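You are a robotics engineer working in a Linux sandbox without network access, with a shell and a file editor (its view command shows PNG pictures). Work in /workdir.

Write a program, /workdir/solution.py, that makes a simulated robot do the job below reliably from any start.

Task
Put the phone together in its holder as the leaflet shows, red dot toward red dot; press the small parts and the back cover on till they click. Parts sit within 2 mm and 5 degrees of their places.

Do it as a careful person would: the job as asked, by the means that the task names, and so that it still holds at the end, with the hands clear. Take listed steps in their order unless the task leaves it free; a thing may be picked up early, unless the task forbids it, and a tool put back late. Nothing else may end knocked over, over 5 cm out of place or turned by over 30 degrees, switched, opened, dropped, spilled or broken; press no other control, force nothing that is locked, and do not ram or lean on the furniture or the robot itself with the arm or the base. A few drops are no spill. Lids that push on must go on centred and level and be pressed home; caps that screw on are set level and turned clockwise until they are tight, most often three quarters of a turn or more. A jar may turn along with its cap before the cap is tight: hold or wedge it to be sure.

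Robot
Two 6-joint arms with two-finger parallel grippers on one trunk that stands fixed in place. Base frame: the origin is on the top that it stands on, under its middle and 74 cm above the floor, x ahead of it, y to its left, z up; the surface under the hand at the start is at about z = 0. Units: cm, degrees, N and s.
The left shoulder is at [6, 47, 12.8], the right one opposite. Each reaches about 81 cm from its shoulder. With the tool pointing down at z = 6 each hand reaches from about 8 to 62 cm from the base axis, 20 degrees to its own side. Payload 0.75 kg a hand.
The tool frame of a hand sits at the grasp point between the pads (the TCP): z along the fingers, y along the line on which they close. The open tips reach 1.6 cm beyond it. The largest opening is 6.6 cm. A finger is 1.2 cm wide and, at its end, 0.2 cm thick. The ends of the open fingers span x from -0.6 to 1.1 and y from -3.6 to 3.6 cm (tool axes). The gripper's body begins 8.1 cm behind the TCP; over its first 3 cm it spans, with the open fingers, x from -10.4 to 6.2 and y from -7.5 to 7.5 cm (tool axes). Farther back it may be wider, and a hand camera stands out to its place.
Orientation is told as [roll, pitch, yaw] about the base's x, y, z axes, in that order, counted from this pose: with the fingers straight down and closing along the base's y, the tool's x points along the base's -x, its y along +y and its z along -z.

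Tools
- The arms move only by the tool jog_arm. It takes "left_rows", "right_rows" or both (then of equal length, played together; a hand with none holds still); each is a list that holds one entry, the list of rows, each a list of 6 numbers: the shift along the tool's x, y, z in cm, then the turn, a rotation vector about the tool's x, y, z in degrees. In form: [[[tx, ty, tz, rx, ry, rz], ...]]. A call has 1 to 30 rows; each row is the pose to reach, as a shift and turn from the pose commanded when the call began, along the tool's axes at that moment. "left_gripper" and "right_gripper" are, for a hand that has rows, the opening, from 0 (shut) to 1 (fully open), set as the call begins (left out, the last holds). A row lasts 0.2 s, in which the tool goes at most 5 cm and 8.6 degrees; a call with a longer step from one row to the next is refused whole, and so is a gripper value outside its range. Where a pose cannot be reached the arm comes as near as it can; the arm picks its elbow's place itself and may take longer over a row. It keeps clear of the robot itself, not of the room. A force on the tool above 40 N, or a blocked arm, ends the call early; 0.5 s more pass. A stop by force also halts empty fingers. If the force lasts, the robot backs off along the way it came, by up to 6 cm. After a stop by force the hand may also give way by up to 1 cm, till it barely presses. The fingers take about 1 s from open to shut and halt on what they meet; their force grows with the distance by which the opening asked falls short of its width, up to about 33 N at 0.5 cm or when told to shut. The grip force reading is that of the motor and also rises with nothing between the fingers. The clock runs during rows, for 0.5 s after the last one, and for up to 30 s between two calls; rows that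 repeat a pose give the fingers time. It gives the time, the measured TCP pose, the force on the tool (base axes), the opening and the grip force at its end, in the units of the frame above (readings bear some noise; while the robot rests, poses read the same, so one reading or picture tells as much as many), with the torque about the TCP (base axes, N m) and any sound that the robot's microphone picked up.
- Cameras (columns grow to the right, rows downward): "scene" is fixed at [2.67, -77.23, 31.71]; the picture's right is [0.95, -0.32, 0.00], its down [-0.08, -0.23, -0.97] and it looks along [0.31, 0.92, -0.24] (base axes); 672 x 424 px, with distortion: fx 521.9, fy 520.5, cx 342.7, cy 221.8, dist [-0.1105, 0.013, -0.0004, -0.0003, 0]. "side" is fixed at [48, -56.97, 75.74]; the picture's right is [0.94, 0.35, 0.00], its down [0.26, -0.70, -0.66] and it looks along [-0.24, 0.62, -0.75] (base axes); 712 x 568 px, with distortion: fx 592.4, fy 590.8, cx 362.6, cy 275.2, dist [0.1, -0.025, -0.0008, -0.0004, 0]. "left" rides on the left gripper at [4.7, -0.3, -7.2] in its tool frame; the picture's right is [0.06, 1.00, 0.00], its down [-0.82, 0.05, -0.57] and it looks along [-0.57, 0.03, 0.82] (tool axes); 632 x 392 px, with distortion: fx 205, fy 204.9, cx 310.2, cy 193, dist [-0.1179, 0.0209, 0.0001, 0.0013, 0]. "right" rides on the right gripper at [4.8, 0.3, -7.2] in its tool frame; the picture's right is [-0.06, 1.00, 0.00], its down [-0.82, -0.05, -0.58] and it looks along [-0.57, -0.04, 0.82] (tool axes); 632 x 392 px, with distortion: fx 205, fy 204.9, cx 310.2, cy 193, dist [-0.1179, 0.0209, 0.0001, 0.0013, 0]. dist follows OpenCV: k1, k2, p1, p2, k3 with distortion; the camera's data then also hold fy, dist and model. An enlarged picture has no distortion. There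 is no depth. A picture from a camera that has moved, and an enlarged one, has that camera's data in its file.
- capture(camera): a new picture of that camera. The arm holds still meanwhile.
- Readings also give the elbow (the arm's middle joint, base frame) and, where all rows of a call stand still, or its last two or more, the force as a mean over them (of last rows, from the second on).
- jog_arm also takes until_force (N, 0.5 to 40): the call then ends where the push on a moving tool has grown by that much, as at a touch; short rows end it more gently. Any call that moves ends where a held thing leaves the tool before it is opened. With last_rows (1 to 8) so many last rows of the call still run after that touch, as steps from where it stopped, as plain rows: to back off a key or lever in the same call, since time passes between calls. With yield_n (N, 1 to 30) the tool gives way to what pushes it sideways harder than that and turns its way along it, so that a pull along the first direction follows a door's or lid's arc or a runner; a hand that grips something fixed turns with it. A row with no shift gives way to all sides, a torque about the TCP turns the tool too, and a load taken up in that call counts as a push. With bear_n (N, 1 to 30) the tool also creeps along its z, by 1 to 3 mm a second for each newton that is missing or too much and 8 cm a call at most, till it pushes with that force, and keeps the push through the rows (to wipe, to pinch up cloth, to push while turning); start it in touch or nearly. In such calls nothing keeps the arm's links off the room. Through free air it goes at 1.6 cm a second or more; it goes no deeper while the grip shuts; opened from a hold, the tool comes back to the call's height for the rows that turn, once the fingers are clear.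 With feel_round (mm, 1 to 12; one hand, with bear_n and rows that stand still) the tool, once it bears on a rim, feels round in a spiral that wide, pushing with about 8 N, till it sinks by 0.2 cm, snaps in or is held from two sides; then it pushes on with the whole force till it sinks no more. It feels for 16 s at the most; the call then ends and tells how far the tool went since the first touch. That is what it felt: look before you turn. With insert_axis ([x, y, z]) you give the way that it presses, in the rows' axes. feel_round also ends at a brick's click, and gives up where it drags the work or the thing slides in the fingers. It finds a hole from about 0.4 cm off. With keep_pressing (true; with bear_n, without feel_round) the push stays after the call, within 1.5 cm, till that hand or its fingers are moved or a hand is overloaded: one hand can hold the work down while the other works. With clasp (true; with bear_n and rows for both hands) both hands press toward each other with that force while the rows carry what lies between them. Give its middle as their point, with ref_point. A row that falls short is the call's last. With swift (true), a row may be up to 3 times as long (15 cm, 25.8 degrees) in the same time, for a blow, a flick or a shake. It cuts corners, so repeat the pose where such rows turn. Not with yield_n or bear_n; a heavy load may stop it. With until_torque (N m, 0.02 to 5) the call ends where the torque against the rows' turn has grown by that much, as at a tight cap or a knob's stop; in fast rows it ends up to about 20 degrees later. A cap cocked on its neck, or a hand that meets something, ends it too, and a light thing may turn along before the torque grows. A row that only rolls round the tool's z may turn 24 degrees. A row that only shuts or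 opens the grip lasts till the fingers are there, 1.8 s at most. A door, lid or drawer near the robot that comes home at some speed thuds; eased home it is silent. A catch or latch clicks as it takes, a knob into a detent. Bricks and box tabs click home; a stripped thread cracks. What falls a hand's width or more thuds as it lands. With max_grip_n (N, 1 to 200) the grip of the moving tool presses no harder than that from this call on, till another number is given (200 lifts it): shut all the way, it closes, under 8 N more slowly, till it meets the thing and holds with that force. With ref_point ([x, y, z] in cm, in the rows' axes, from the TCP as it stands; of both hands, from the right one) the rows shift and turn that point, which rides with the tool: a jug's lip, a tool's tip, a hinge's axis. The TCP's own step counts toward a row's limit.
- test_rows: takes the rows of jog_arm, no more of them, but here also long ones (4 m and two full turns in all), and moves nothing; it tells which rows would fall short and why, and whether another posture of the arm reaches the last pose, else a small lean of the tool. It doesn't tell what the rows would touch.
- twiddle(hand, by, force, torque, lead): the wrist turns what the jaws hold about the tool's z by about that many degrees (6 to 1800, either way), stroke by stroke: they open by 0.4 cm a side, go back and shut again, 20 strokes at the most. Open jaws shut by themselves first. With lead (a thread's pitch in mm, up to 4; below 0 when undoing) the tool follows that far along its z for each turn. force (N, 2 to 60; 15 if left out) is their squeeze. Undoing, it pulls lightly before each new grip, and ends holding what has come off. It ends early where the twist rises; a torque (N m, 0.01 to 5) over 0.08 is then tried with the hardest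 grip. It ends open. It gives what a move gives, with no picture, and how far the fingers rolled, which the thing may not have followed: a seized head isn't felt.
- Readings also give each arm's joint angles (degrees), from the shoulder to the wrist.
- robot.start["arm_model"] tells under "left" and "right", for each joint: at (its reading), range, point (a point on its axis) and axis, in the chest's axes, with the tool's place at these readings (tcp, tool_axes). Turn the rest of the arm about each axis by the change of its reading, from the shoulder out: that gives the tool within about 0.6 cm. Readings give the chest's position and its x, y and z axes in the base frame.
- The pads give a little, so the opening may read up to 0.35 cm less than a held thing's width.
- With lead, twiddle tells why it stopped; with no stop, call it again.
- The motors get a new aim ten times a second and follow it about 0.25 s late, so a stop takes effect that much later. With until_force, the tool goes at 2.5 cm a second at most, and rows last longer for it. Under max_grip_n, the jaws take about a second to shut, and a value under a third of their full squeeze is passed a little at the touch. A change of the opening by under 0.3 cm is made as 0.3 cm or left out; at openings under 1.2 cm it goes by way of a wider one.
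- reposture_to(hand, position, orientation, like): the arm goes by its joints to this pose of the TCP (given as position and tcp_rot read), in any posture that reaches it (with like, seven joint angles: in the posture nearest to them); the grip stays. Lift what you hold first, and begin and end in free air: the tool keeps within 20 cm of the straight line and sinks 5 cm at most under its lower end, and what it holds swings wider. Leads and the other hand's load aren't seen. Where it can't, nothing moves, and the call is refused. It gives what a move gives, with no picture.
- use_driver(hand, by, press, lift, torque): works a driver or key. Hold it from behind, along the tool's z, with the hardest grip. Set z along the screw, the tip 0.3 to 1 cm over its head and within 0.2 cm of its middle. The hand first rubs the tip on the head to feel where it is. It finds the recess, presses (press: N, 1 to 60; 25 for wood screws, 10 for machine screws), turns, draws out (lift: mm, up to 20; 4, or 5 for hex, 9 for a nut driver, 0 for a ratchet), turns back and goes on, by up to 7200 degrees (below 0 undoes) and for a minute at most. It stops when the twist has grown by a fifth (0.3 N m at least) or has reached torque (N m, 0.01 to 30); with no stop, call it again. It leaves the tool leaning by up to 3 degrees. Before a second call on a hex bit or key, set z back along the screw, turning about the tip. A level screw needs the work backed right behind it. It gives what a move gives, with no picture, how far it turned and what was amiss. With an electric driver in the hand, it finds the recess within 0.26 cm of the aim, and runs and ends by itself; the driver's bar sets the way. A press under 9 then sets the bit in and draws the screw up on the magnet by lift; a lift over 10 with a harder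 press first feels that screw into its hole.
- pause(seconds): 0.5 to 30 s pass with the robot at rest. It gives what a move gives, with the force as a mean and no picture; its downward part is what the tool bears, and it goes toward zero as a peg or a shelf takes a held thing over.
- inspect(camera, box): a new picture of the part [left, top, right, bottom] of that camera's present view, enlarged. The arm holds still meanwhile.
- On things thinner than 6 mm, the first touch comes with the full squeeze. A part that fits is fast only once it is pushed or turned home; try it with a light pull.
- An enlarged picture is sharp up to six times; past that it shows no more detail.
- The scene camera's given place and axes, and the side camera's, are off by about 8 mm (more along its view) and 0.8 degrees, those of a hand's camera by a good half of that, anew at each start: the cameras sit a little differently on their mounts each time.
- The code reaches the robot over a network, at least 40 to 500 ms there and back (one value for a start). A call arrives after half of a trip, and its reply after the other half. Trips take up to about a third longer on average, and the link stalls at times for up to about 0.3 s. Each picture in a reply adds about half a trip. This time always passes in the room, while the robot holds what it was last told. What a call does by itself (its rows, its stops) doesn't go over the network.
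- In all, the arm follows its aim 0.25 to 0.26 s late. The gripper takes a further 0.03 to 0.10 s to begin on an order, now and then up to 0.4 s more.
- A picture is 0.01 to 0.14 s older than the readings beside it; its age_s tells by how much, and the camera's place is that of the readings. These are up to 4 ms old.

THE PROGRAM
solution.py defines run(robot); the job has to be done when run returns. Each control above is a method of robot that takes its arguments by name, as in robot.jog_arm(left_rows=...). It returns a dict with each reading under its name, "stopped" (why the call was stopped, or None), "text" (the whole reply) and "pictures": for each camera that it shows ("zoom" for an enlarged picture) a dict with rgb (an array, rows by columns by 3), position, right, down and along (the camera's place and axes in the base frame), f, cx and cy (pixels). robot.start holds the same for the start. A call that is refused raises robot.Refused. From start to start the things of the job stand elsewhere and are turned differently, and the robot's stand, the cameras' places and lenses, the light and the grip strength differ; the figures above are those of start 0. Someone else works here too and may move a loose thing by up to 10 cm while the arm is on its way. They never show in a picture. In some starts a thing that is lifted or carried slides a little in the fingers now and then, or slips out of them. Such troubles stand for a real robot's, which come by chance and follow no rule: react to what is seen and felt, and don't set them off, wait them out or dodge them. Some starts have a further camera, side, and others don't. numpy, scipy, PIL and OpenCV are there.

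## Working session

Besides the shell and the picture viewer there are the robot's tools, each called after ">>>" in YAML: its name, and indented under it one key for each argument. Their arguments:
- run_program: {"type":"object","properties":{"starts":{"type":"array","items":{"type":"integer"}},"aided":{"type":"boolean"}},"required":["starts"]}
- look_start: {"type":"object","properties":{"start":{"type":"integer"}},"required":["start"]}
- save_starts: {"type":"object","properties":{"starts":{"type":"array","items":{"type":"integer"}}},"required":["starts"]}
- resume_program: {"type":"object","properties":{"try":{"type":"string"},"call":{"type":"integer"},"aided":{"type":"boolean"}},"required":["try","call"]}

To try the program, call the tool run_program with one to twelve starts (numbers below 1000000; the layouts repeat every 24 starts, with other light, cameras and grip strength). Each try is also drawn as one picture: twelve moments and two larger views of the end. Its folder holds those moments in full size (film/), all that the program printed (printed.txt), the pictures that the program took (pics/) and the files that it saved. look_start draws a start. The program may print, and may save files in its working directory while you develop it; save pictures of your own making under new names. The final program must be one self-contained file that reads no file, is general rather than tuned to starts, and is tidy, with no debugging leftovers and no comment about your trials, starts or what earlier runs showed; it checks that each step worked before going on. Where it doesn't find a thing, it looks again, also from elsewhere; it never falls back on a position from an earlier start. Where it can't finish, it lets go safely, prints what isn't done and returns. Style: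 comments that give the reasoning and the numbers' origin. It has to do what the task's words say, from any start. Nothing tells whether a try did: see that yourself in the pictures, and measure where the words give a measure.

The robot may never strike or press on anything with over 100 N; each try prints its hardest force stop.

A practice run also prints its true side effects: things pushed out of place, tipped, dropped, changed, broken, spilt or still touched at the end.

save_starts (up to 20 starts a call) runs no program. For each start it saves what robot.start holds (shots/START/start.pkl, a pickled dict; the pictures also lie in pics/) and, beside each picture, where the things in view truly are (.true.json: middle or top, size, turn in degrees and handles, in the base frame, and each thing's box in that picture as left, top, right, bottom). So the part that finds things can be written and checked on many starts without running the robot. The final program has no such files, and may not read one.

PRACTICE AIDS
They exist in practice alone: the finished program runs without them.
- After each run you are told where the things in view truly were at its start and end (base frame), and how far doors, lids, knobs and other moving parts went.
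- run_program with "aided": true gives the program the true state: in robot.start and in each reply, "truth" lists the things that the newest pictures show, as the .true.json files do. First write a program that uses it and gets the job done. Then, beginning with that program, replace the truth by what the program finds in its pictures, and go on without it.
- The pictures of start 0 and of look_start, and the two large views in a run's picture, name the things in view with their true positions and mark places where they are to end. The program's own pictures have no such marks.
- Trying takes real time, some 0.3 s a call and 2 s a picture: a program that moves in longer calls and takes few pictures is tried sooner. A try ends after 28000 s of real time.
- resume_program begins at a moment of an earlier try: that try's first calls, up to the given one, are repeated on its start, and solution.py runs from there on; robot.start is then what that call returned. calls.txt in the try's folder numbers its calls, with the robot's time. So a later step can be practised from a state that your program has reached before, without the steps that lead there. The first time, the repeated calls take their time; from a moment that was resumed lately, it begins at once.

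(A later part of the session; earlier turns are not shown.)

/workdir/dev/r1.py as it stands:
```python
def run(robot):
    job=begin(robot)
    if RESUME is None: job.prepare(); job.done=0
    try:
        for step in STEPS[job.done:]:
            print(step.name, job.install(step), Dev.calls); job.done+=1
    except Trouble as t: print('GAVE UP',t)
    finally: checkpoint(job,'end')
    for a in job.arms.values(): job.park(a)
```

```bash
cd /workdir/dev; ls; wc -l src/*.py hooks.py mk3.py r1.py; cat src/a_geom.py src/c_arm.py
```

```text
a10.py
a11.py
a12.py
a13.py
a14.py
a15.py
a16.py
a17.py
a18.py
a19.py
a2.py
a20.py
a3.py
a3b.py
a4.py
a5.py
a6.py
a7.py
a8.py
a9.py
an.py
an2.py
an3.py
an4.py
b1.py
b2.py
b3.py
ba.py
c1.py
c2.py
c3.py
cal_f.py
cal_m.py
cal_tab.py
e1.py
e10.py
e11.py
e12.py
e13.py
e14.py
e15.py
e16.py
e17.py
e18.py
e19.py
e2.py
e20.py
e3.py
e4.py
e5.py
e6.py
e7.py
e8.py
e9.py
hooks.py
k.py
kin.py
layouts.pkl
leaf.png
lg.sh
lib.py
lib0.py
m.png
m0.py
m0.txt
m1.png
m1.py
mk.sh
mk2.sh
mk3.py
mont.py
mont_left0.png
mont_left1.png
mont_right0.png
mont_right1.png
mont_scene0.png
mont_scene1.png
mont_side0.png
mont_side1.png
mounts.pkl
ov.py
params.json
plot.py
poses.pkl
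r1.py
r2.py
r3.py
r4.py
r5.py
r6.py
r7.py
rect.py
src
src_v3
src_v5
src_v6
sum.py
t1.py
t2.py
t3.py
t4.py
t5.py
t6.py
t7.py
t8.py
v1.py
v2.py
v3.py
z.py
   56 src/a_geom.py
  243 src/b_edges.py
  382 src/c_arm.py
  112 src/d_models.py
   58 src/e_find.py
  417 src/f_job.py
   99 hooks.py
    8 mk3.py
    9 r1.py
 1384 total
import copy
import re
from dataclasses import dataclass

import cv2
import numpy as np
from scipy.spatial.transform import Rotation

inv = np.linalg.inv


# ---------------------------------------------------------------- poses (4 x 4, cm, degrees)

def pose(x=0.0, y=0.0, z=0.0, yaw=0.0):
    """A level pose."""
    return twist([x, y, z, 0, 0, yaw])


def twist(v):
    """The pose of a shift (cm) and a rotation vector (degrees)."""
    T = np.eye(4)
    T[:3, :3] = cv2.Rodrigues(np.radians(np.asarray(v[3:], float)))[0]
    T[:3, 3] = v[:3]
    return T


def untwist(T):
    return np.r_[T[:3, 3], Rotation.from_matrix(T[:3, :3]).as_rotvec(degrees=True)]


def frame_of(position, axes):
    """A pose from a place and three axes, which the readings give rounded."""
    T = np.eye(4)
    T[:3, :3] = Rotation.from_matrix(np.array(axes, float).T).as_matrix()
    T[:3, 3] = position
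    return T


def apply(T, points):
    return np.asarray(points, float) @ T[:3, :3].T + T[:3, 3]


def yaw_of(T):
    return np.degrees(np.arctan2(T[1, 0], T[0, 0]))


def tilt_of(T):
    return np.degrees(np.arccos(min(1.0, abs(T[2, 2]))))


def wrap(angle, period=360):
    return (angle + period / 2) % period - period / 2


# A hand with its fingers straight down and closing along y.
DOWN = np.diag([-1.0, 1.0, -1.0, 1.0])


# ---------------------------------------------------------------- the arms

# The hand frame sits midway between the fingertips' ends, z up and y along the closing line. The
# tips reach 1.6 cm beyond the TCP and span the tool's x from -0.6 to 1.1 cm.
TIPS = DOWN @ pose(x=-0.25, z=-1.6)
FULL_OPENING = 6.6
SQUEEZE = 15  # N: ample for parts of a few grams
# From shoulder to wrist the straight arm measures 60.6 cm. Fine work keeps the elbow bent by 35
# degrees, plain moves by 25.
EASY_STRETCH, FULL_STRETCH = 57.8, 59.2
STIFFNESS = np.array([4.4, 4.4, 4.4, 1.5, 1.5, 1.5])  # N m a degree, measured by pressing on the table


def finger(side, opening, length):
    """The silhouette of a fingertip as the hand camera sees it, in the hand frame.

    It runs down the outer edge on the camera's side, round the 1.0 x 0.16 cm end and up the far
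    inner edge. The slopes were measured in pictures at several openings.
    """
    corners = np.array([[-0.5 - 0.201 * length, 0.157 + 0.456 * length, length],
                        [-0.5, 0.157, 0], [-0.5, 0, 0], [0.5, 0, 0],
                        [0.5 + 0.346 * length, 0.096 * length, length]])
    return (corners + [0, opening / 2 - 0.009, 0]) * [1, side, 1]


def fingers(opening):
    edges = []
    for side in (1, -1):
        corners = finger(side, opening, 2.0)[::side]
        edges += [Edge(a, b, DARK, 0.08) for a, b in zip(corners, corners[1:])]
    return Shape(edges)


def lowest(hand):
    """The height of the fingertips' lowest corner."""
    return apply(hand, [[0.5, 0, 0], [-0.5, 0, 0]])[:, 2].min()


class Chain:
    """An arm's six joints, from the model that the robot gives."""

    JOINTS = [0, 1, 3, 4, 5, 6]  # the third of the seven is fixed

    def __init__(self, model, chest):
        self.at = np.array(model["at"])[self.JOINTS]
        self.points = apply(chest, model["point"])[self.JOINTS]
        axes = np.array(model["axis"])[self.JOINTS] @ chest[:3, :3].T
        self.axes = axes / np.linalg.norm(axes, axis=1, keepdims=True)
        self.hand = chest @ frame_of(model["tcp"], model["tool_axes"]) @ TIPS
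        self.shoulder, self.wrist = self.points[1], apply(inv(self.hand), self.points[4])

    def forward(self, joints):
        """The hand's pose, and how it shifts (cm) and turns (degrees) per degree of each joint."""
        T, axes, points = np.eye(4), [], []
        for axis, point, angle in zip(self.axes, self.points, joints - self.at):
            axes.append(T[:3, :3] @ axis)
            points.append(apply(T, point))
            T = T @ pose(*point) @ twist([0, 0, 0, *axis * angle]) @ pose(*-point)
        T = T @ self.hand
        return T, np.c_[np.radians(np.cross(axes, T[:3, 3] - points)), axes].T

    def solve(self, goal, joints):
        for _ in range(30):
            T, slopes = self.forward(joints)
            miss = np.r_[goal[:3, 3] - T[:3, 3], untwist(goal @ inv(T))[3:]]
            step = np.linalg.lstsq(slopes, miss, rcond=1e-4)[0]
            joints = joints + step * min(1, 20 / (np.abs(step).max() + 1e-9))
            if np.abs(miss).max() < 1e-4:
                break
        return joints


class Trouble(Exception):
    """A step did not work out."""


class Link:
    """The robot's controls; it keeps the newest readings and whether a catch was heard to take."""

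    def __init__(self, robot):
        self.robot, self.reading, self.clicked, self.calm = robot, robot.start, False, True

    def call(self, control, **arguments):
        try:
            reply = getattr(self.robot, control)(**arguments)
        except self.robot.Refused as refusal:
            raise Trouble(f"{control} was refused: {refusal}") from None
        if "left_position" in reply:
            self.reading, self.calm = reply, control == "pause"
        # A catch snaps as it takes and pops as it comes undone.
        for sound in re.findall("snap|click|pop", str(reply.get("heard"))):
            self.clicked = sound != "pop"
        return reply

    def rest(self):
        """Waits for the wrist to stop swinging; a picture brings no readings of its own."""
        if not self.calm:
            self.call("pause", seconds=0.5)


class Arm:
    """An arm with its hand camera. Goals are true poses of the hand frame in the world.

    The readings come from the motors and are off by millimetres and degrees. Each look at known
    things measures that error (shift and turn), which then holds near that pose.
    """

    def __init__(self, link, side):
        start = link.robot.start
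        self.link, self.side, self.sign = link, side, 1 if side == "left" else -1
        model = start["arm_model"][side]
        self.chain = Chain(model, pose(*np.subtract(self.reading("position"), model["tcp"])))
        self.lens = start["pictures"][side]
        camera = frame_of(self.lens["position"], [self.lens[k] for k in ("right", "down", "along")])
        self.mount = inv(self.read) @ camera
        self.shift, self.turn, self.errors = np.zeros(3), np.eye(4), {}
        self.command, self.toggle, self.landed, self.bias = self.read, 0, False, np.zeros((2, 3))

    # ---- readings

    def reading(self, name):
        return self.link.reading[f"{self.side}_{name}"]

    @property
    def read(self):
        T = pose(*self.reading("position"))
        T[:3, :3] = Rotation.from_euler("xyz", self.reading("tcp_rot"), degrees=True).as_matrix()
        return T @ DOWN @ TIPS

    @property
    def pose(self):
        return self.to_true(self.read)

    @property
    def joints(self):
        """The joint angles, refined by the pose, which is given with more digits."""
        joints, read = np.array(self.reading("joint angles"))[Chain.JOINTS], self.read
        T, slopes = self.chain.forward(joints)
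        miss = np.r_[read[:3, 3] - T[:3, 3], untwist(read @ inv(T))[3:]]
        # The readings scatter by 0.03 degrees for a joint, 0.01 cm and 0.05 degrees for the pose.
        noise = np.diag(np.square([0.01] * 3 + [0.05] * 3)) / 0.03 ** 2
        return joints + slopes.T @ np.linalg.solve(slopes @ slopes.T + noise, miss)

    def to_true(self, read):
        return pose(*read[:3, 3] + self.shift) @ self.turn @ pose(*-read[:3, 3]) @ read

    def to_read(self, true):
        return pose(*true[:3, 3] - self.shift) @ inv(self.turn) @ pose(*-true[:3, 3]) @ true

    def correct(self, views, site):
        """Takes in that a site appears away from its home in these views: it is the hand that is off."""
        back, site.local = site.home @ inv(site.local), site.home
        read, true = self.read, back @ self.pose
        self.shift = true[:3, 3] - read[:3, 3]
        self.turn = frame_of([0, 0, 0], read[:3, :3] @ true[:3, :3].T)
        self.errors.setdefault(site.name, []).append((true, self.shift, self.turn))
        for view in views:
            view.pose = back @ view.pose

    def recall(self, site, goal):
        """Takes up the error that was measured nearest to goal; a degree of lean counts as 2 mm."""
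        def distance(sample):
            return np.linalg.norm(sample[0][:3, 3] - goal[:3, 3]) + 11 * np.linalg.norm(sample[0][:3, 2] - goal[:3, 2])

        if site.name in self.errors:
            _, self.shift, self.turn = min(self.errors[site.name][::-1], key=distance)

    # ---- pictures

    def picture(self, points=None):
        """A picture enlarged to hold these points of the world, or the whole one."""
        self.link.rest()
        height, width = self.lens["rgb"].shape[:2]
        box = [0, 0, width, height]
        if points is not None:
            local = apply(inv(self.pose @ self.mount), points)
            flat = local[:, :2] / np.maximum(local[:, 2:], 0.5 * np.hypot(*local[:, :2].T)[:, None])
            k1, k2 = self.lens["dist"][:2]
            r2 = (flat ** 2).sum(1, keepdims=True)
            pixels = flat * (1 + k1 * r2 + k2 * r2 ** 2) * self.lens["f"]
            pixels += [self.lens["cx"], self.lens["cy"]]
            # Below the fingertips, at two thirds of the height, the camera sees only the room.
            pixels = np.clip(pixels, 0, [width, 0.66 * height])
            low, high = pixels.min(0), pixels.max(0)
            half = np.clip(max((high - low) / [width, height]), 1 / 6, 1) * np.array([width, height]) / 2
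            middle = np.clip((low + high) / 2, half, [width, height] - half)
            box = [int(round(v)) for v in (*middle - half, *middle + half)]
        reply = self.link.call("inspect", camera=self.side, box=box)
        view = View(reply["pictures"]["zoom"], self.pose @ self.mount)
        for side in (1, -1):
            # From 1.2 cm above its tip, a finger and the gripper fill the picture out to its side.
            corners = np.vstack([finger(side, self.reading("opening"), 1.2)[:-1],
                                 finger(side, self.reading("opening"), 8.0)[-1]])
            corners = np.vstack([corners, corners[[-1, 0]] + [0, 40 * side, 0]])
            outline = view.project(apply(self.pose, corners)).round().astype(np.int32)
            cv2.fillPoly(view.masked, [outline], 1)
        view.masked = cv2.dilate(view.masked, np.ones((7, 7), np.uint8))
        return view

    def calibrate(self):
        """Finds the camera's true place on the hand from the fingertips in its pictures."""
        self.grip(FULL_OPENING)
        tips = np.vstack([finger(side, FULL_OPENING, 1.0) for side in (1, -1)])
        seen = Thing("fingers", fingers(self.reading("opening")), None, np.eye(4))
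        for close, reaches in ((False, (1.5, 1, 0.6, 0.3, 0.15)), (True, (0.2, 0.1, 0.05, 0.03, 0.03))):
            view = self.picture(apply(self.pose @ seen.local, tips) if close else None)
            view.masked[:], view.pose = 0, self.mount
            # The mount is off by up to 1 cm along the camera's view, 0.5 cm across and 0.5 degrees.
            share = fit([view], [seen], {seen: ([1, 1, 2, 0.5, 0.5, 0.5], self.mount)}, reaches)
        self.mount = inv(seen.local) @ self.mount
        return share > 0.8

    # ---- moves

    def send(self, control, command, **arguments):
        stopped = self.link.call(control, **arguments)["stopped"]
        self.command = self.read if stopped else command
        if stopped:
            raise Trouble(f"the {self.side} arm was stopped: {stopped}")

    def play(self, commands, opening=None, **options):
        """Sends poses of the hand, as the readings count them, as rows."""
        back = inv(self.command @ inv(TIPS))
        options[f"{self.side}_rows"] = [[untwist(back @ T @ inv(TIPS)).tolist() for T in commands]]
        if opening is not None:
            options[f"{self.side}_gripper"] = float(np.clip(opening / FULL_OPENING, 0, 1))
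        self.send("jog_arm", commands[-1], **options)

    def grip(self, opening):
        self.play([self.command] * 3, opening, max_grip_n=SQUEEZE)

    def aim(self, command):
        """Sends a pose outright. Unlike rows, which count from the last command, it cannot drift."""
        tcp = command @ inv(TIPS) @ DOWN
        self.send("reposture_to", command, hand=self.side, position=tcp[:3, 3].tolist(),
                  orientation=Rotation.from_matrix(tcp[:3, :3]).as_euler("xyz", True).tolist(),
                  like=self.reading("joint angles"))

    def wound(self, T):
        """The wrist's turn for a pose: its yaw, counted from the direction of the arm."""
        outward = T[:2, 3] - self.chain.shoulder[:2]
        return wrap(yaw_of(T) - np.degrees(np.arctan2(outward[1], outward[0])))

    def stretch(self, goal):
        return np.linalg.norm(apply(self.to_read(goal), self.chain.wrist) - self.chain.shoulder)

    def lean_for(self, goal, axis, stretch):
        """The least turn about an axis of the hand frame that brings goal within reach."""
        for angle in np.arange(0, 45, 0.5):
            for lean in (twist([0, 0, 0, *np.multiply(axis, sign * angle)]) for sign in (1, -1)):
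                if self.stretch(goal @ lean) < stretch:
                    return lean
        raise Trouble(f"the {self.side} arm cannot reach {goal[:3, 3].round()}")

    def glide(self, command, step, opening=None):
        """Takes the command along a straight line, step cm and 7 degrees a row at most."""
        start = self.command
        # The wrist cannot turn through 180 degrees, so the hand takes the way that avoids it.
        winding = self.wound(command) - self.wound(start)
        turn = winding + wrap(yaw_of(command) - yaw_of(start) - winding)
        run = command[:3, 3] - start[:3, 3]
        lean = untwist(inv(pose(yaw=turn) @ start) @ command)[3:]
        count = int(np.ceil(max(np.linalg.norm(run) / step, (abs(turn) + np.linalg.norm(lean)) / 7, 1)))
        rows = [pose(*start[:3, 3] + s * run, s * turn) @ pose(*-start[:3, 3]) @ start
                @ twist([0, 0, 0, *s * lean]) for s in np.arange(1, count + 1) / count]
        # A row's turn is a rotation vector from the call's start, so a call turns under 180 degrees.
        for first in range(0, count, 24):
            self.play(rows[first:first + 24] + rows[-1:] * 2 * (first + 24 >= count), opening)

    def lead(self, joints, change):
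        """The command under which the joints, from where they are, go on by change (degrees).

        The command has to carry the arm's weight and then to overcome most of the friction; inside
        the friction a joint still creeps by about 4 % of its lead each second. The values were
        measured in free air. The shoulder's grow with the reach, which is its lift per degree.
        """
        lift = self.chain.forward(joints + change)[1][2, 1]
        sag = np.array([0, 1.3 * lift, -0.47, 0, -0.05, 0])
        rub = np.array([0.26, 0.2 - 0.4 * lift, 0.25, 0.05, 0.05, 0.15])
        return joints + change + sag + rub * np.tanh(change / 0.06)

    def travel(self, goal, step=3.0, opening=None):
        """A plain move, good to a few millimetres; the hand leans where it must to get there."""
        sideways = np.cross([0, 0, 1], goal[:3, 3] - self.chain.shoulder) @ goal[:3, :3]
        goal = goal @ self.lean_for(goal, sideways / np.linalg.norm(sideways), FULL_STRETCH)
        joints = self.joints
        guess = joints + np.eye(6)[5] * (self.wound(self.to_read(goal)) - self.wound(self.read))
        change = self.chain.solve(self.to_read(goal), guess) - joints
        self.glide(self.chain.forward(self.lead(joints, change))[0], step, opening)

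    def miss(self, goal):
        """The shift and turn that the fingertips lack to goal, in the base's axes."""
        target, read = self.to_read(goal), self.read
        return np.r_[target[:3, 3] - read[:3, 3], untwist(target @ inv(read))[3:]]

    def step(self, goal, gently):
        """A short move toward goal; gently, the big joints only creep and so stop at a touch.

        Every new command lands the loose wrist anew, with a scatter of about 0.6 mm at the tips,
        but one within 1.3 mm of the last is ignored. The shoulder has friction to spare, so its
        command takes turns being 1.1 mm high and low, which it does not follow.
        """
        joints = self.joints
        change = self.chain.solve(self.to_read(goal), joints) - joints
        slopes = self.chain.forward(joints)[1][[0, 1, 5, 2]]
        if gently:
            # The wrist makes up for the miss in x, y and yaw, and the shoulder for the height.
            miss = self.miss(goal)[[0, 1, 5, 2]]
            shoulder = np.linalg.solve(slopes[:, [1, 3, 4, 5]], miss)[0]
            change[:3] = np.clip([change[0], shoulder, change[2] / 10], -0.03, [0.03, 0.07, 0.03])
            change[1] = max(change[1], 0.6 * shoulder)
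            change[3:] = np.linalg.solve(slopes[:3, 3:], miss[:3])
            if self.landed:
                self.bias[self.toggle] += 0.35 * change[3:]
        else:
            self.bias = np.zeros((2, 3))
        self.toggle, self.landed = 1 - self.toggle, gently
        aim = self.lead(joints, change)
        aim[1] += 0.22 * (self.toggle - 0.5) / slopes[3, 1]
        aim[3:] += self.bias[self.toggle]
        self.aim(self.chain.forward(aim)[0])

    def settle(self, goal, across, up, turn=1.0, lane=None):
        """Brings the fingertips to goal within across (level) and up (cm) and turn (yaw, degrees).

        It steps till the wrist happens to land well. With a lane (cm) it goes gently: within that
        of the line to goal it keeps the command and lets the shoulder creep on. Returns whether it
        got there; it gives up where something under the hand stops it.
        """
        left, best, idle, self.landed = np.inf, np.inf, 0, False
        for _ in range(120):
            miss = self.miss(goal)
            level, fall = np.hypot(*miss[:2]), abs(miss[2])
            if abs(miss[5]) < turn and level < across and fall < up:
                return True
            idle = (idle + 1) * (miss[2] < -up and fall > best - 0.02)
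            best = min(best, fall) if idle else fall
            if idle > 12:
                break
            if lane and abs(miss[5]) < turn and level < lane and up < fall < left - 0.012:
                self.link.call("pause", seconds=float(np.clip(40 * fall, 1.5, 3)))
                left, self.landed = fall, False
            else:
                self.step(goal, bool(lane))
                left = np.inf
        return False

    def bearing(self, joints, force):
        """The command under which the hand, with its joints here, bears straight down with force (N).

        A command that simply lay lower would push sideways half as hard, since the wrist is softer
        than the shoulder. So each joint gets the lead that its own share of the load calls for.
        """
        share = -np.degrees(self.chain.forward(joints)[1][2]) / 100 / STIFFNESS
        return self.chain.forward(self.lead(joints, force * share))[0]

    def push(self, forces):
        """Bears down with each force in turn (N) till something clicks, then lets off."""
        joints = self.joints
        for force in forces:
            self.play([self.bearing(joints, force)] * 2)
            if self.link.clicked:
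                break
        self.play([self.bearing(joints, s * force) for s in (0.6, 0.3, 0)])

    def drag(self, shift, force):
        """Bears down with force (N) and draws what is under the fingertips along by shift (cm, level)."""
        joints, length = self.joints, np.linalg.norm(shift)
        way, pull = np.asarray(shift) / length, np.zeros(2)
        self.play([self.bearing(joints, force)] * 3)
        start = self.read[:2, 3]
        for _ in range(12):
            left = start + shift - self.read[:2, 3]
            if left @ way < 0.02 or self.link.clicked:
                break
            pull += 0.6 * left + 0.08 * way
            self.play([pose(*pull) @ self.bearing(joints, force)] * 2)
        # The sideways pull goes first, or it would draw the thing on as the weight comes off.
        joints = self.joints
        self.play([self.bearing(joints, s * force) for s in (1, 1, 0.5, 0)])
```

```bash
cd /workdir/dev; cat src/d_models.py; cat hooks.py mk3.py r1.py
```

```text
# ---------------------------------------------------------------- the things

# All measures (cm) come from fitting these outlines to hand camera pictures from all sides. A
# part's x points to the red dot once it is in the phone.
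SIGNS = (1, -1)
FOOT = -0.055  # the height of the face that a part rests on, in its own frame
PAD, PEDESTAL = 2.0, 1.4  # heights over the table: the holder's pad, the parts on their boards
FLOOR, WALL = 0.2, 0.78  # heights in the frame
PCB, FENCE = 0.065, 0.12  # a circuit board's thickness, and its sockets' height over it


def circle(x, y, diameter, z, contrast, step=0.1):
    return Outline(x, y, diameter, diameter, diameter / 2, z, contrast, step)


def block(length, width, height, *marks):
    """A small box with marks on its top. Its sides mirror what is round it, so they are left out."""
    return Shape([Outline(0, 0, length, width, 0, height, ANY, min(0.2, width / 12)), *marks],
                 [(0, 0, length, width, 0, height)])


def socket(x, y, length, width, contrast):
    return [Outline(x, y, length + 0.16, width + 0.16, 0.12, (PCB, PCB + FENCE), contrast, 0.12, False),
            Outline(x, y, length, width, 0.05, (PCB + 0.11, PCB), -contrast, 0.12, False)]


def board(length, width):
    return Shape([Outline(0, 0, length, width, 0.85, (0.19, 0.4), BLUE, 0.4)])


STOPS = ([(i * 4.79, j * 3.53, 1.8, 0.615) for i in SIGNS for j in SIGNS]
         + [(i * 7.325, 0, 0.615, 3.6) for i in SIGNS])
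HOLDER = Shape([Outline(0, 0, 15.32, 7.73, 0.1, (0.87, PAD), BLUE, 0.25, False),
                Outline(0, 0, 19.11, 10.33, 0.6, (0, 0.79), BLUE, 0.4, False),
                circle(8.626, 0, 1.28, 0.87, RED, 0.15),
                *[circle(i * 8.677, j * 4.285, 0.32, 1.0, DARK, 0.1) for i in SIGNS for j in SIGNS],
                *[Outline(x, y, a, b, 0, 2.337, ANY, 0.15, False) for x, y, a, b in STOPS],
                *[Outline(x, y, a - 0.4, b - 0.4, 0, 2.543, LIGHT, 0.15, False) for x, y, a, b in STOPS]],
               [(0, 0, 15.3, 7.7, 0.87, PAD), *[(x, y, a - 0.1, b - 0.1, PAD, 2.337) for x, y, a, b in STOPS]])

SHAPES = {
    "frame": Shape([Outline(0, 0, 14.03, 6.41, 0.95, (0.1, WALL), ANY, 0.2),
                    Outline(0, 0, 13.58, 5.955, 0.735, (WALL, FLOOR), LIGHT, 0.2),
                    Outline(-1.105, 0, 5.0, 4.2, 0, 0.213, DARK, 0.2),
                    circle(4.606, 0, 1.29, 0.213, RED, 0.15),
                    *[Outline(x, 0, 0.2, 5.6, 0, (FLOOR, 0.54), DARK, 0.2, False) for x in (-4.512, 2.3)]],
                   [(0, 0, 13.4, 5.8, 0, FLOOR), *[(0, i * 3.09, 12.4, 0.22, 0, WALL) for i in SIGNS],
                    *[(i * 6.9, 0, 0.22, 4.8, 0, WALL) for i in SIGNS],
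                    *[(x, 0, 0.16, 5.9, 0, 0.5) for x in (-4.512, 2.3)]]),
    "main board": Shape([Outline(0, 0, 4.29, 5.855, 0.7, (0.02, PCB), ANY, 0.15, False),
                         Outline(-0.945, -1.655, 1.3, 1.3, 0, 0.234, DARK),
                         Outline(0.354, -1.356, 0.9, 0.9, 0, 0.234, DARK),
                         Outline(-0.349, -1.597, 3.01, 2.0, 0, (PCB, 0.125), RED, 0.15),
                         Outline(-1.63, 0.296, 0.607, 1.01, 0, 0.135, WARM),
                         *socket(-0.987, 1.85, 1.673, 1.673, RED), *socket(0.914, 1.85, 1.372, 1.372, RED)],
                        [(0, 0, 4.29, 5.855, 0, PCB)]),
    "charging board": Shape([Outline(0, 0, 2.07, 5.866, 0.65, (0.02, PCB), ANY, 0.12, False),
                             Outline(0.545, 0.295, 0.607, 1.01, 0, 0.13, WARM),
                             Outline(-0.66, 0, 0.696, 0.886, 0.1, 0.27, WARM, 0.1, False),
                             *socket(0.07, 1.603, 1.665, 1.07, WARM), *socket(0.07, -1.435, 1.665, 1.572, DARK)],
                            [(0, 0, 2.07, 5.866, 0, PCB)]),
    "large camera": block(1.61, 1.61, 0.313, circle(0, 0, 1.206, (0.313, 0.412), DARK)),
    "small camera": block(1.31, 1.31, 0.313, circle(0, 0, 0.981, (0.313, 0.412), DARK)),
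    "shield": block(3.2, 2.2, 0.093, *[circle(0.46 * (i - 2.5), 0.6 * j, 0.13, 0.093, DARK, 0.12)
                                       for i in range(6) for j in (-1, 0, 1)]),
    "vibration motor": block(1.61, 1.01, 0.3, Outline(0, 0, 1.01, 0.606, 0.164, 0.3, -RED)),
    "loudspeaker": block(1.61, 1.51, 0.33, Outline(0, 0, 1.156, 1.057, 0.22, 0.33, LIGHT)),
    "battery": block(6.53, 5.874, 0.361, Outline(2.96, 0, 0.61, 5.874, 0, 0.361, WARM, 0.2),
                     Outline(1.654, 2.3, 1.5, 1.2, 0.42, 0.361, GREEN)),
    "connector strip": Shape([Outline(0, 0, 7.51, 1.01, 0, 0.025, WARM, 0.15),
                              *[Outline(i * 4.06, 0, 0.614, 1.01, 0, 0.038, ANY) for i in SIGNS]],
                             [(0, 0, 8.73, 1.01, -0.02, 0.025)]),
    "back cover": Shape([Outline(0, 0, 14.0, 6.385, 0.935, 0.075, ANY, 0.2),
                         circle(3.606, 1.85, 1.607, 0.22, LIGHT), circle(3.606, 1.85, 1.13, 0.22, DARK),
                         circle(5.507, 1.85, 1.306, 0.22, LIGHT), circle(5.507, 1.85, 0.917, 0.22, DARK)],
                        [(0, 0, 14.0, 4.8, 0, 0.075), (0, 0, 12.4, 6.385, 0, 0.075),
                         (0, 0, 13.5, 5.9, 0, 0.075)]),
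}

BOARDS = {"left": (21, 20), "right": (27, 20)}


@dataclass
class Step:
    """What there is to know about one part."""

    name: str
    board: str  # the board it lies on, and so the arm that fetches it
    slot: tuple  # its place on that board
    seat: str  # what it goes into
    place: tuple  # its place in that
    rim: float  # the height of the sides that the fingers take
    catch: float = 0  # how far above its place it rests till it is pressed; 0: it only lies there
    turned: bool = False  # the fingers close along its x, not its y


# The leaflet's order.
STEPS = [
    Step("frame", "left", (0.045, -5.2), "holder", (0, 0, PAD - FOOT), WALL),
    Step("main board", "left", (-6.585, 4.8), "frame", (4.593, 0, FLOOR - FOOT), PCB),
    Step("charging board", "right", (-10.82, 4.6), "frame", (-5.7, 0, FLOOR - FOOT), PCB),
    Step("large camera", "left", (1.03, 4.79), "main board", (-0.987, 1.85, 0.105), 0.313, 0.12, True),
    Step("small camera", "left", (6.63, 4.79), "main board", (0.914, 1.85, 0.105), 0.313, 0.12),
    Step("shield", "right", (5.2, 7.0), "main board", (-0.345, -1.6, 0.253), 0.093, 0.12, True),
    Step("vibration motor", "right", (-5.4, 7.0), "charging board", (0.07, 1.603, 0.11), 0.3, 0.12),
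    Step("loudspeaker", "right", (-5.4, 2.2), "charging board", (0.07, -1.435, 0.11), 0.33, 0.12),
    Step("battery", "right", (8.607, -5.615), "frame", (-1.106, 0, FLOOR - FOOT), 0.361),
    Step("connector strip", "right", (5.2, 2.2), "frame", (-1.093, 0.295, 0.66), 0.025, 0.12),
    Step("back cover", "right", (-5.2, -5.62), "frame", (0, 0, WALL - FOOT), 0.075, 0.15),
]


# ======== development hooks
import pickle, base64, os, sys, traceback, zlib, time
np.set_printoptions(precision=2, suppress=True, linewidth=200)
class Dev:
    lastc = '-'; calls = 0; pics = 0; log = None; job = None; seen = []; views = []
def note(*a):
    if Dev.log is None: Dev.log = open('log.txt', 'w')
    print(f'[{Dev.calls} {Dev.job.link.reading["time_s"]:.0f}s]' if Dev.job else '', *a, file=Dev.log, flush=True)
_call = Link.call
def call(self, control, **k):
    try: r = _call(self, control, **k)
    except Trouble as e: Dev.calls += 1; note('   REFUSED', control, e); raise
    Dev.calls += 1; Dev.lastc = control
    extra = [l for l in r['text'].split('\n') if not l.startswith(('left', 'right', 'chest', 'time_s', 'stops so far'))]
    if r.get('heard') or control != 'inspect' and (extra or r.get('stopped')): note('   REPLY', control, r.get('stopped'), extra)
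    return r
Link.call = call
def state(job): return {n: (None if t.base is None else t.base.name if isinstance(t.base, Thing) else '@' + t.base.side, t.home, t.local, t.play) for n, t in job.things.items()}
def record(view, things, others, tag, arm=None):
    """Saves the picture and all poses; overlays are drawn offline."""
    os.makedirs('ov', exist_ok=True)
    pickle.dump(dict(jpg=cv2.imencode('.jpg', view.rgb.astype('u1'), [1, 96, cv2.IMWRITE_JPEG_SAMPLING_FACTOR, cv2.IMWRITE_JPEG_SAMPLING_FACTOR_444])[1], mask=cv2.imencode('.png', view.masked)[1], f=view.f, centre=view.centre, pose=view.pose,
                     T=state(Dev.job), arms={s: a.pose for s, a in Dev.job.arms.items()}, things=[t.name for t in things], others=[t.name for t in others], tag=tag, calls=Dev.calls), open(f'ov/{Dev.pics:04d}.pkl', 'wb'))
    Dev.pics += 1; return Dev.pics - 1
_fit = fit
def fit(views, things, loose, reaches, others=()):
    share = _fit(views, things, loose, reaches, others); Dev.last = (views, things, others, share); return share
def wrapm(cls, name, after):
    f = getattr(cls, name)
    def g(self, *a, **k):
        c = Dev.calls; r = f(self, *a, **k); after(self, r, Dev.calls - c, *a, **k); return r
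    setattr(cls, name, g)
def off(t): return untwist(inv(t.home) @ t.local)
def after_look(job, r, n, arm, site, at, *a, **k):
    near = [t for t in job.on(site) if t.play and (t is at or t.name in ('frame', 'main board', 'charging board') and site is job.holder)]
    note('  look', arm.side, site.name, record(r, job.on(site), [], 'look'), 'share %.2f' % Dev.last[3], 'shift', arm.shift, 'turn', untwist(arm.turn)[3:], 'z %.2f' % arm.pose[2, 3], *['| %s %.2f %s' % (t.name[:4], t.share, (off(t) * [100, 100, 100, 10, 10, 10]).round().astype(int)[[0, 1, 5]]) for t in near])
def after_locate(job, r, n, arm, site, *a, **k):
    note('  locate', arm.side, site.name, bool(r), record(Dev.last[0][0], job.on(site), [], 'locate') if site.local is not None else '', 'share %.2f' % Dev.last[3], 'shift', arm.shift, 'turn', untwist(arm.turn)[3:])
def after_measure(job, r, n, view, thing, *a, **k):
    v, b, o, s = Dev.last; s = r
    note('  measure', thing.name, 'in', getattr(thing.base, 'name', 'hand'), record(v[-1], b, o, 'measure'), 'share %.2f' % s, 'off', off(thing), 'local', untwist(inv(thing.local))[:3] if isinstance(thing.base, Arm) else thing.local[:3, 3])
def after_settle(arm, r, n, goal, *a, **k):
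    note('  settle', r, n, 'calls', np.array(a), k, 'z %.2f' % goal[2, 3], 'miss', arm.pose[:3, 3] - goal[:3, 3], untwist(inv(goal) @ arm.pose)[3:].round(1), 'F', arm.reading('contact_force')); note('        trace', ' '.join(Dev.seen)); Dev.seen.clear()
def after_grip(arm, r, n, *a, **k): note('  grip', a, k, arm.reading('opening'), arm.reading('gripper_force'))
def after_calibrate(arm, r, n): note('  calibrate', arm.side, r, 'share %.2f' % Dev.last[3], untwist(Dev.last[1][0].local))
wrapm(Job, 'look', after_look); wrapm(Job, 'locate', after_locate); wrapm(Job, 'survey', after_locate); wrapm(Job, 'measure', after_measure); wrapm(Arm, 'calibrate', after_calibrate)
_play = Arm.play
def play(self, commands, *a, **k):
    r = _play(self, commands, *a, **k)
    if sys._getframe(1).f_code.co_name in ('push', 'drag'): Dev.seen.append('(%d %d %d|%.0f)' % (*(self.pose[:3, 3] - Dev.push0) * 100, self.reading('contact_force')[2]))
    return r
Arm.play = play
_push = Arm.push
def push(self, *a, **k):
    Dev.push0 = self.pose[:3, 3]; r = _push(self, *a, **k); note('     push', self.link.clicked, 'from', Dev.push0, *Dev.seen); Dev.seen.clear(); return r
Arm.push = push
_drag = Arm.drag
def drag(self, *a, **k):
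    Dev.push0 = self.pose[:3, 3]; r = _drag(self, *a, **k); note('     drag', a, 'from', Dev.push0, *Dev.seen); Dev.seen.clear(); return r
Arm.drag = drag
_print = print
def print(*a, **k):
    _print(*a, **k)
    if 'file' not in k: note('!! PRINT', *a)
_miss = Arm.miss
def miss(self, goal):
    m = _miss(self, goal)
    if sys._getframe(1).f_code.co_name == 'settle': Dev.seen.append('%s(%d %d %d)' % (Dev.lastc[0], *(-m[:3] * 100)))
    return m
Arm.miss = miss
wrapm(Arm, 'settle', after_settle); wrapm(Arm, 'grip', after_grip)
def checkpoint(job, tag):
    A = {s: {k: getattr(a, k) for k in ('mount', 'shift', 'turn', 'errors', 'command')} for s, a in job.arms.items()}
    st = Dev.start
    start = {k: v for k, v in st.items() if k not in ('pictures', 'truth')}; start['pictures'] = {s: {k: (v if k != 'rgb' else np.zeros(v.shape[:2] + (0,))) for k, v in st['pictures'][s].items()} for s in job.arms}
    pickle.dump(dict(A=A, T=state(job), start=start, calls=Dev.calls, done=getattr(job, 'done', None)), open(f'cp_{Dev.calls}.pkl', 'wb')); note('== checkpoint', Dev.calls, tag, 'cpu %.0f' % time.process_time())
def begin(robot):
    if RESUME is None:
        Dev.start = robot.start; Dev.job = Job(robot); return Dev.job
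    c = pickle.loads(zlib.decompress(base64.b64decode(RESUME)))
    class R:
        start = start0 = c['start']; Refused = robot.Refused
        def __getattr__(s, k): return getattr(robot, k)
    Dev.start = c['start']; job = Dev.job = Job(R()); Dev.calls = c['calls']
    job.link.reading = robot.start if 'left_position' in robot.start else None
    if job.link.reading is None: job.link.call('pause', seconds=0.5)
    for s, a in job.arms.items(): a.__dict__.update(c['A'][s])
    if c.get('done') is not None: job.done = c['done']
    for n, (b, h, l, p) in c['T'].items(): job.things[n].put(None if b is None else job.arms[b[1:]] if b[0] == '@' else job.things[b], h, p); job.things[n].local = l
    return job
def cp_before(name):
    f = getattr(Job, name)
    def g(self, arm, step, *a, **k):
        checkpoint(self, name + ' ' + step.name); return f(self, arm, step, *a, **k)
    setattr(Job, name, g)
for _n in ('pick', 'place', 'seat', 'search'): cp_before(_n)
wrapm(Job, 'offsets', lambda job, r, n, arm, step: note('  OFFSETS', step.name, 'share %.2f' % job.things[step.name].share, 'off', off(job.things[step.name])))
import sys,glob,base64,zlib
# usage: mk3.py main.py [checkpoint]
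s=''.join(open(f).read() for f in sorted(glob.glob('/workdir/dev/src/*.py')))
if len(sys.argv)>1:
    s+=open('/workdir/dev/hooks.py').read()
    s+='RESUME = %r\n'%(base64.b64encode(zlib.compress(open(sys.argv[2],'rb').read())).decode() if len(sys.argv)>2 else None)
    s+=open('/workdir/dev/'+sys.argv[1]).read()
compile(s,'s','exec'); open('/workdir/solution.py','w').write(s)
def run(robot):
    job=begin(robot)
    if RESUME is None: job.prepare(); job.done=0
    try:
        for step in STEPS[job.done:]:
            print(step.name, job.install(step), Dev.calls); job.done+=1
    except Trouble as t: print('GAVE UP',t)
    finally: checkpoint(job,'end')
    for a in job.arms.values(): job.park(a)
```

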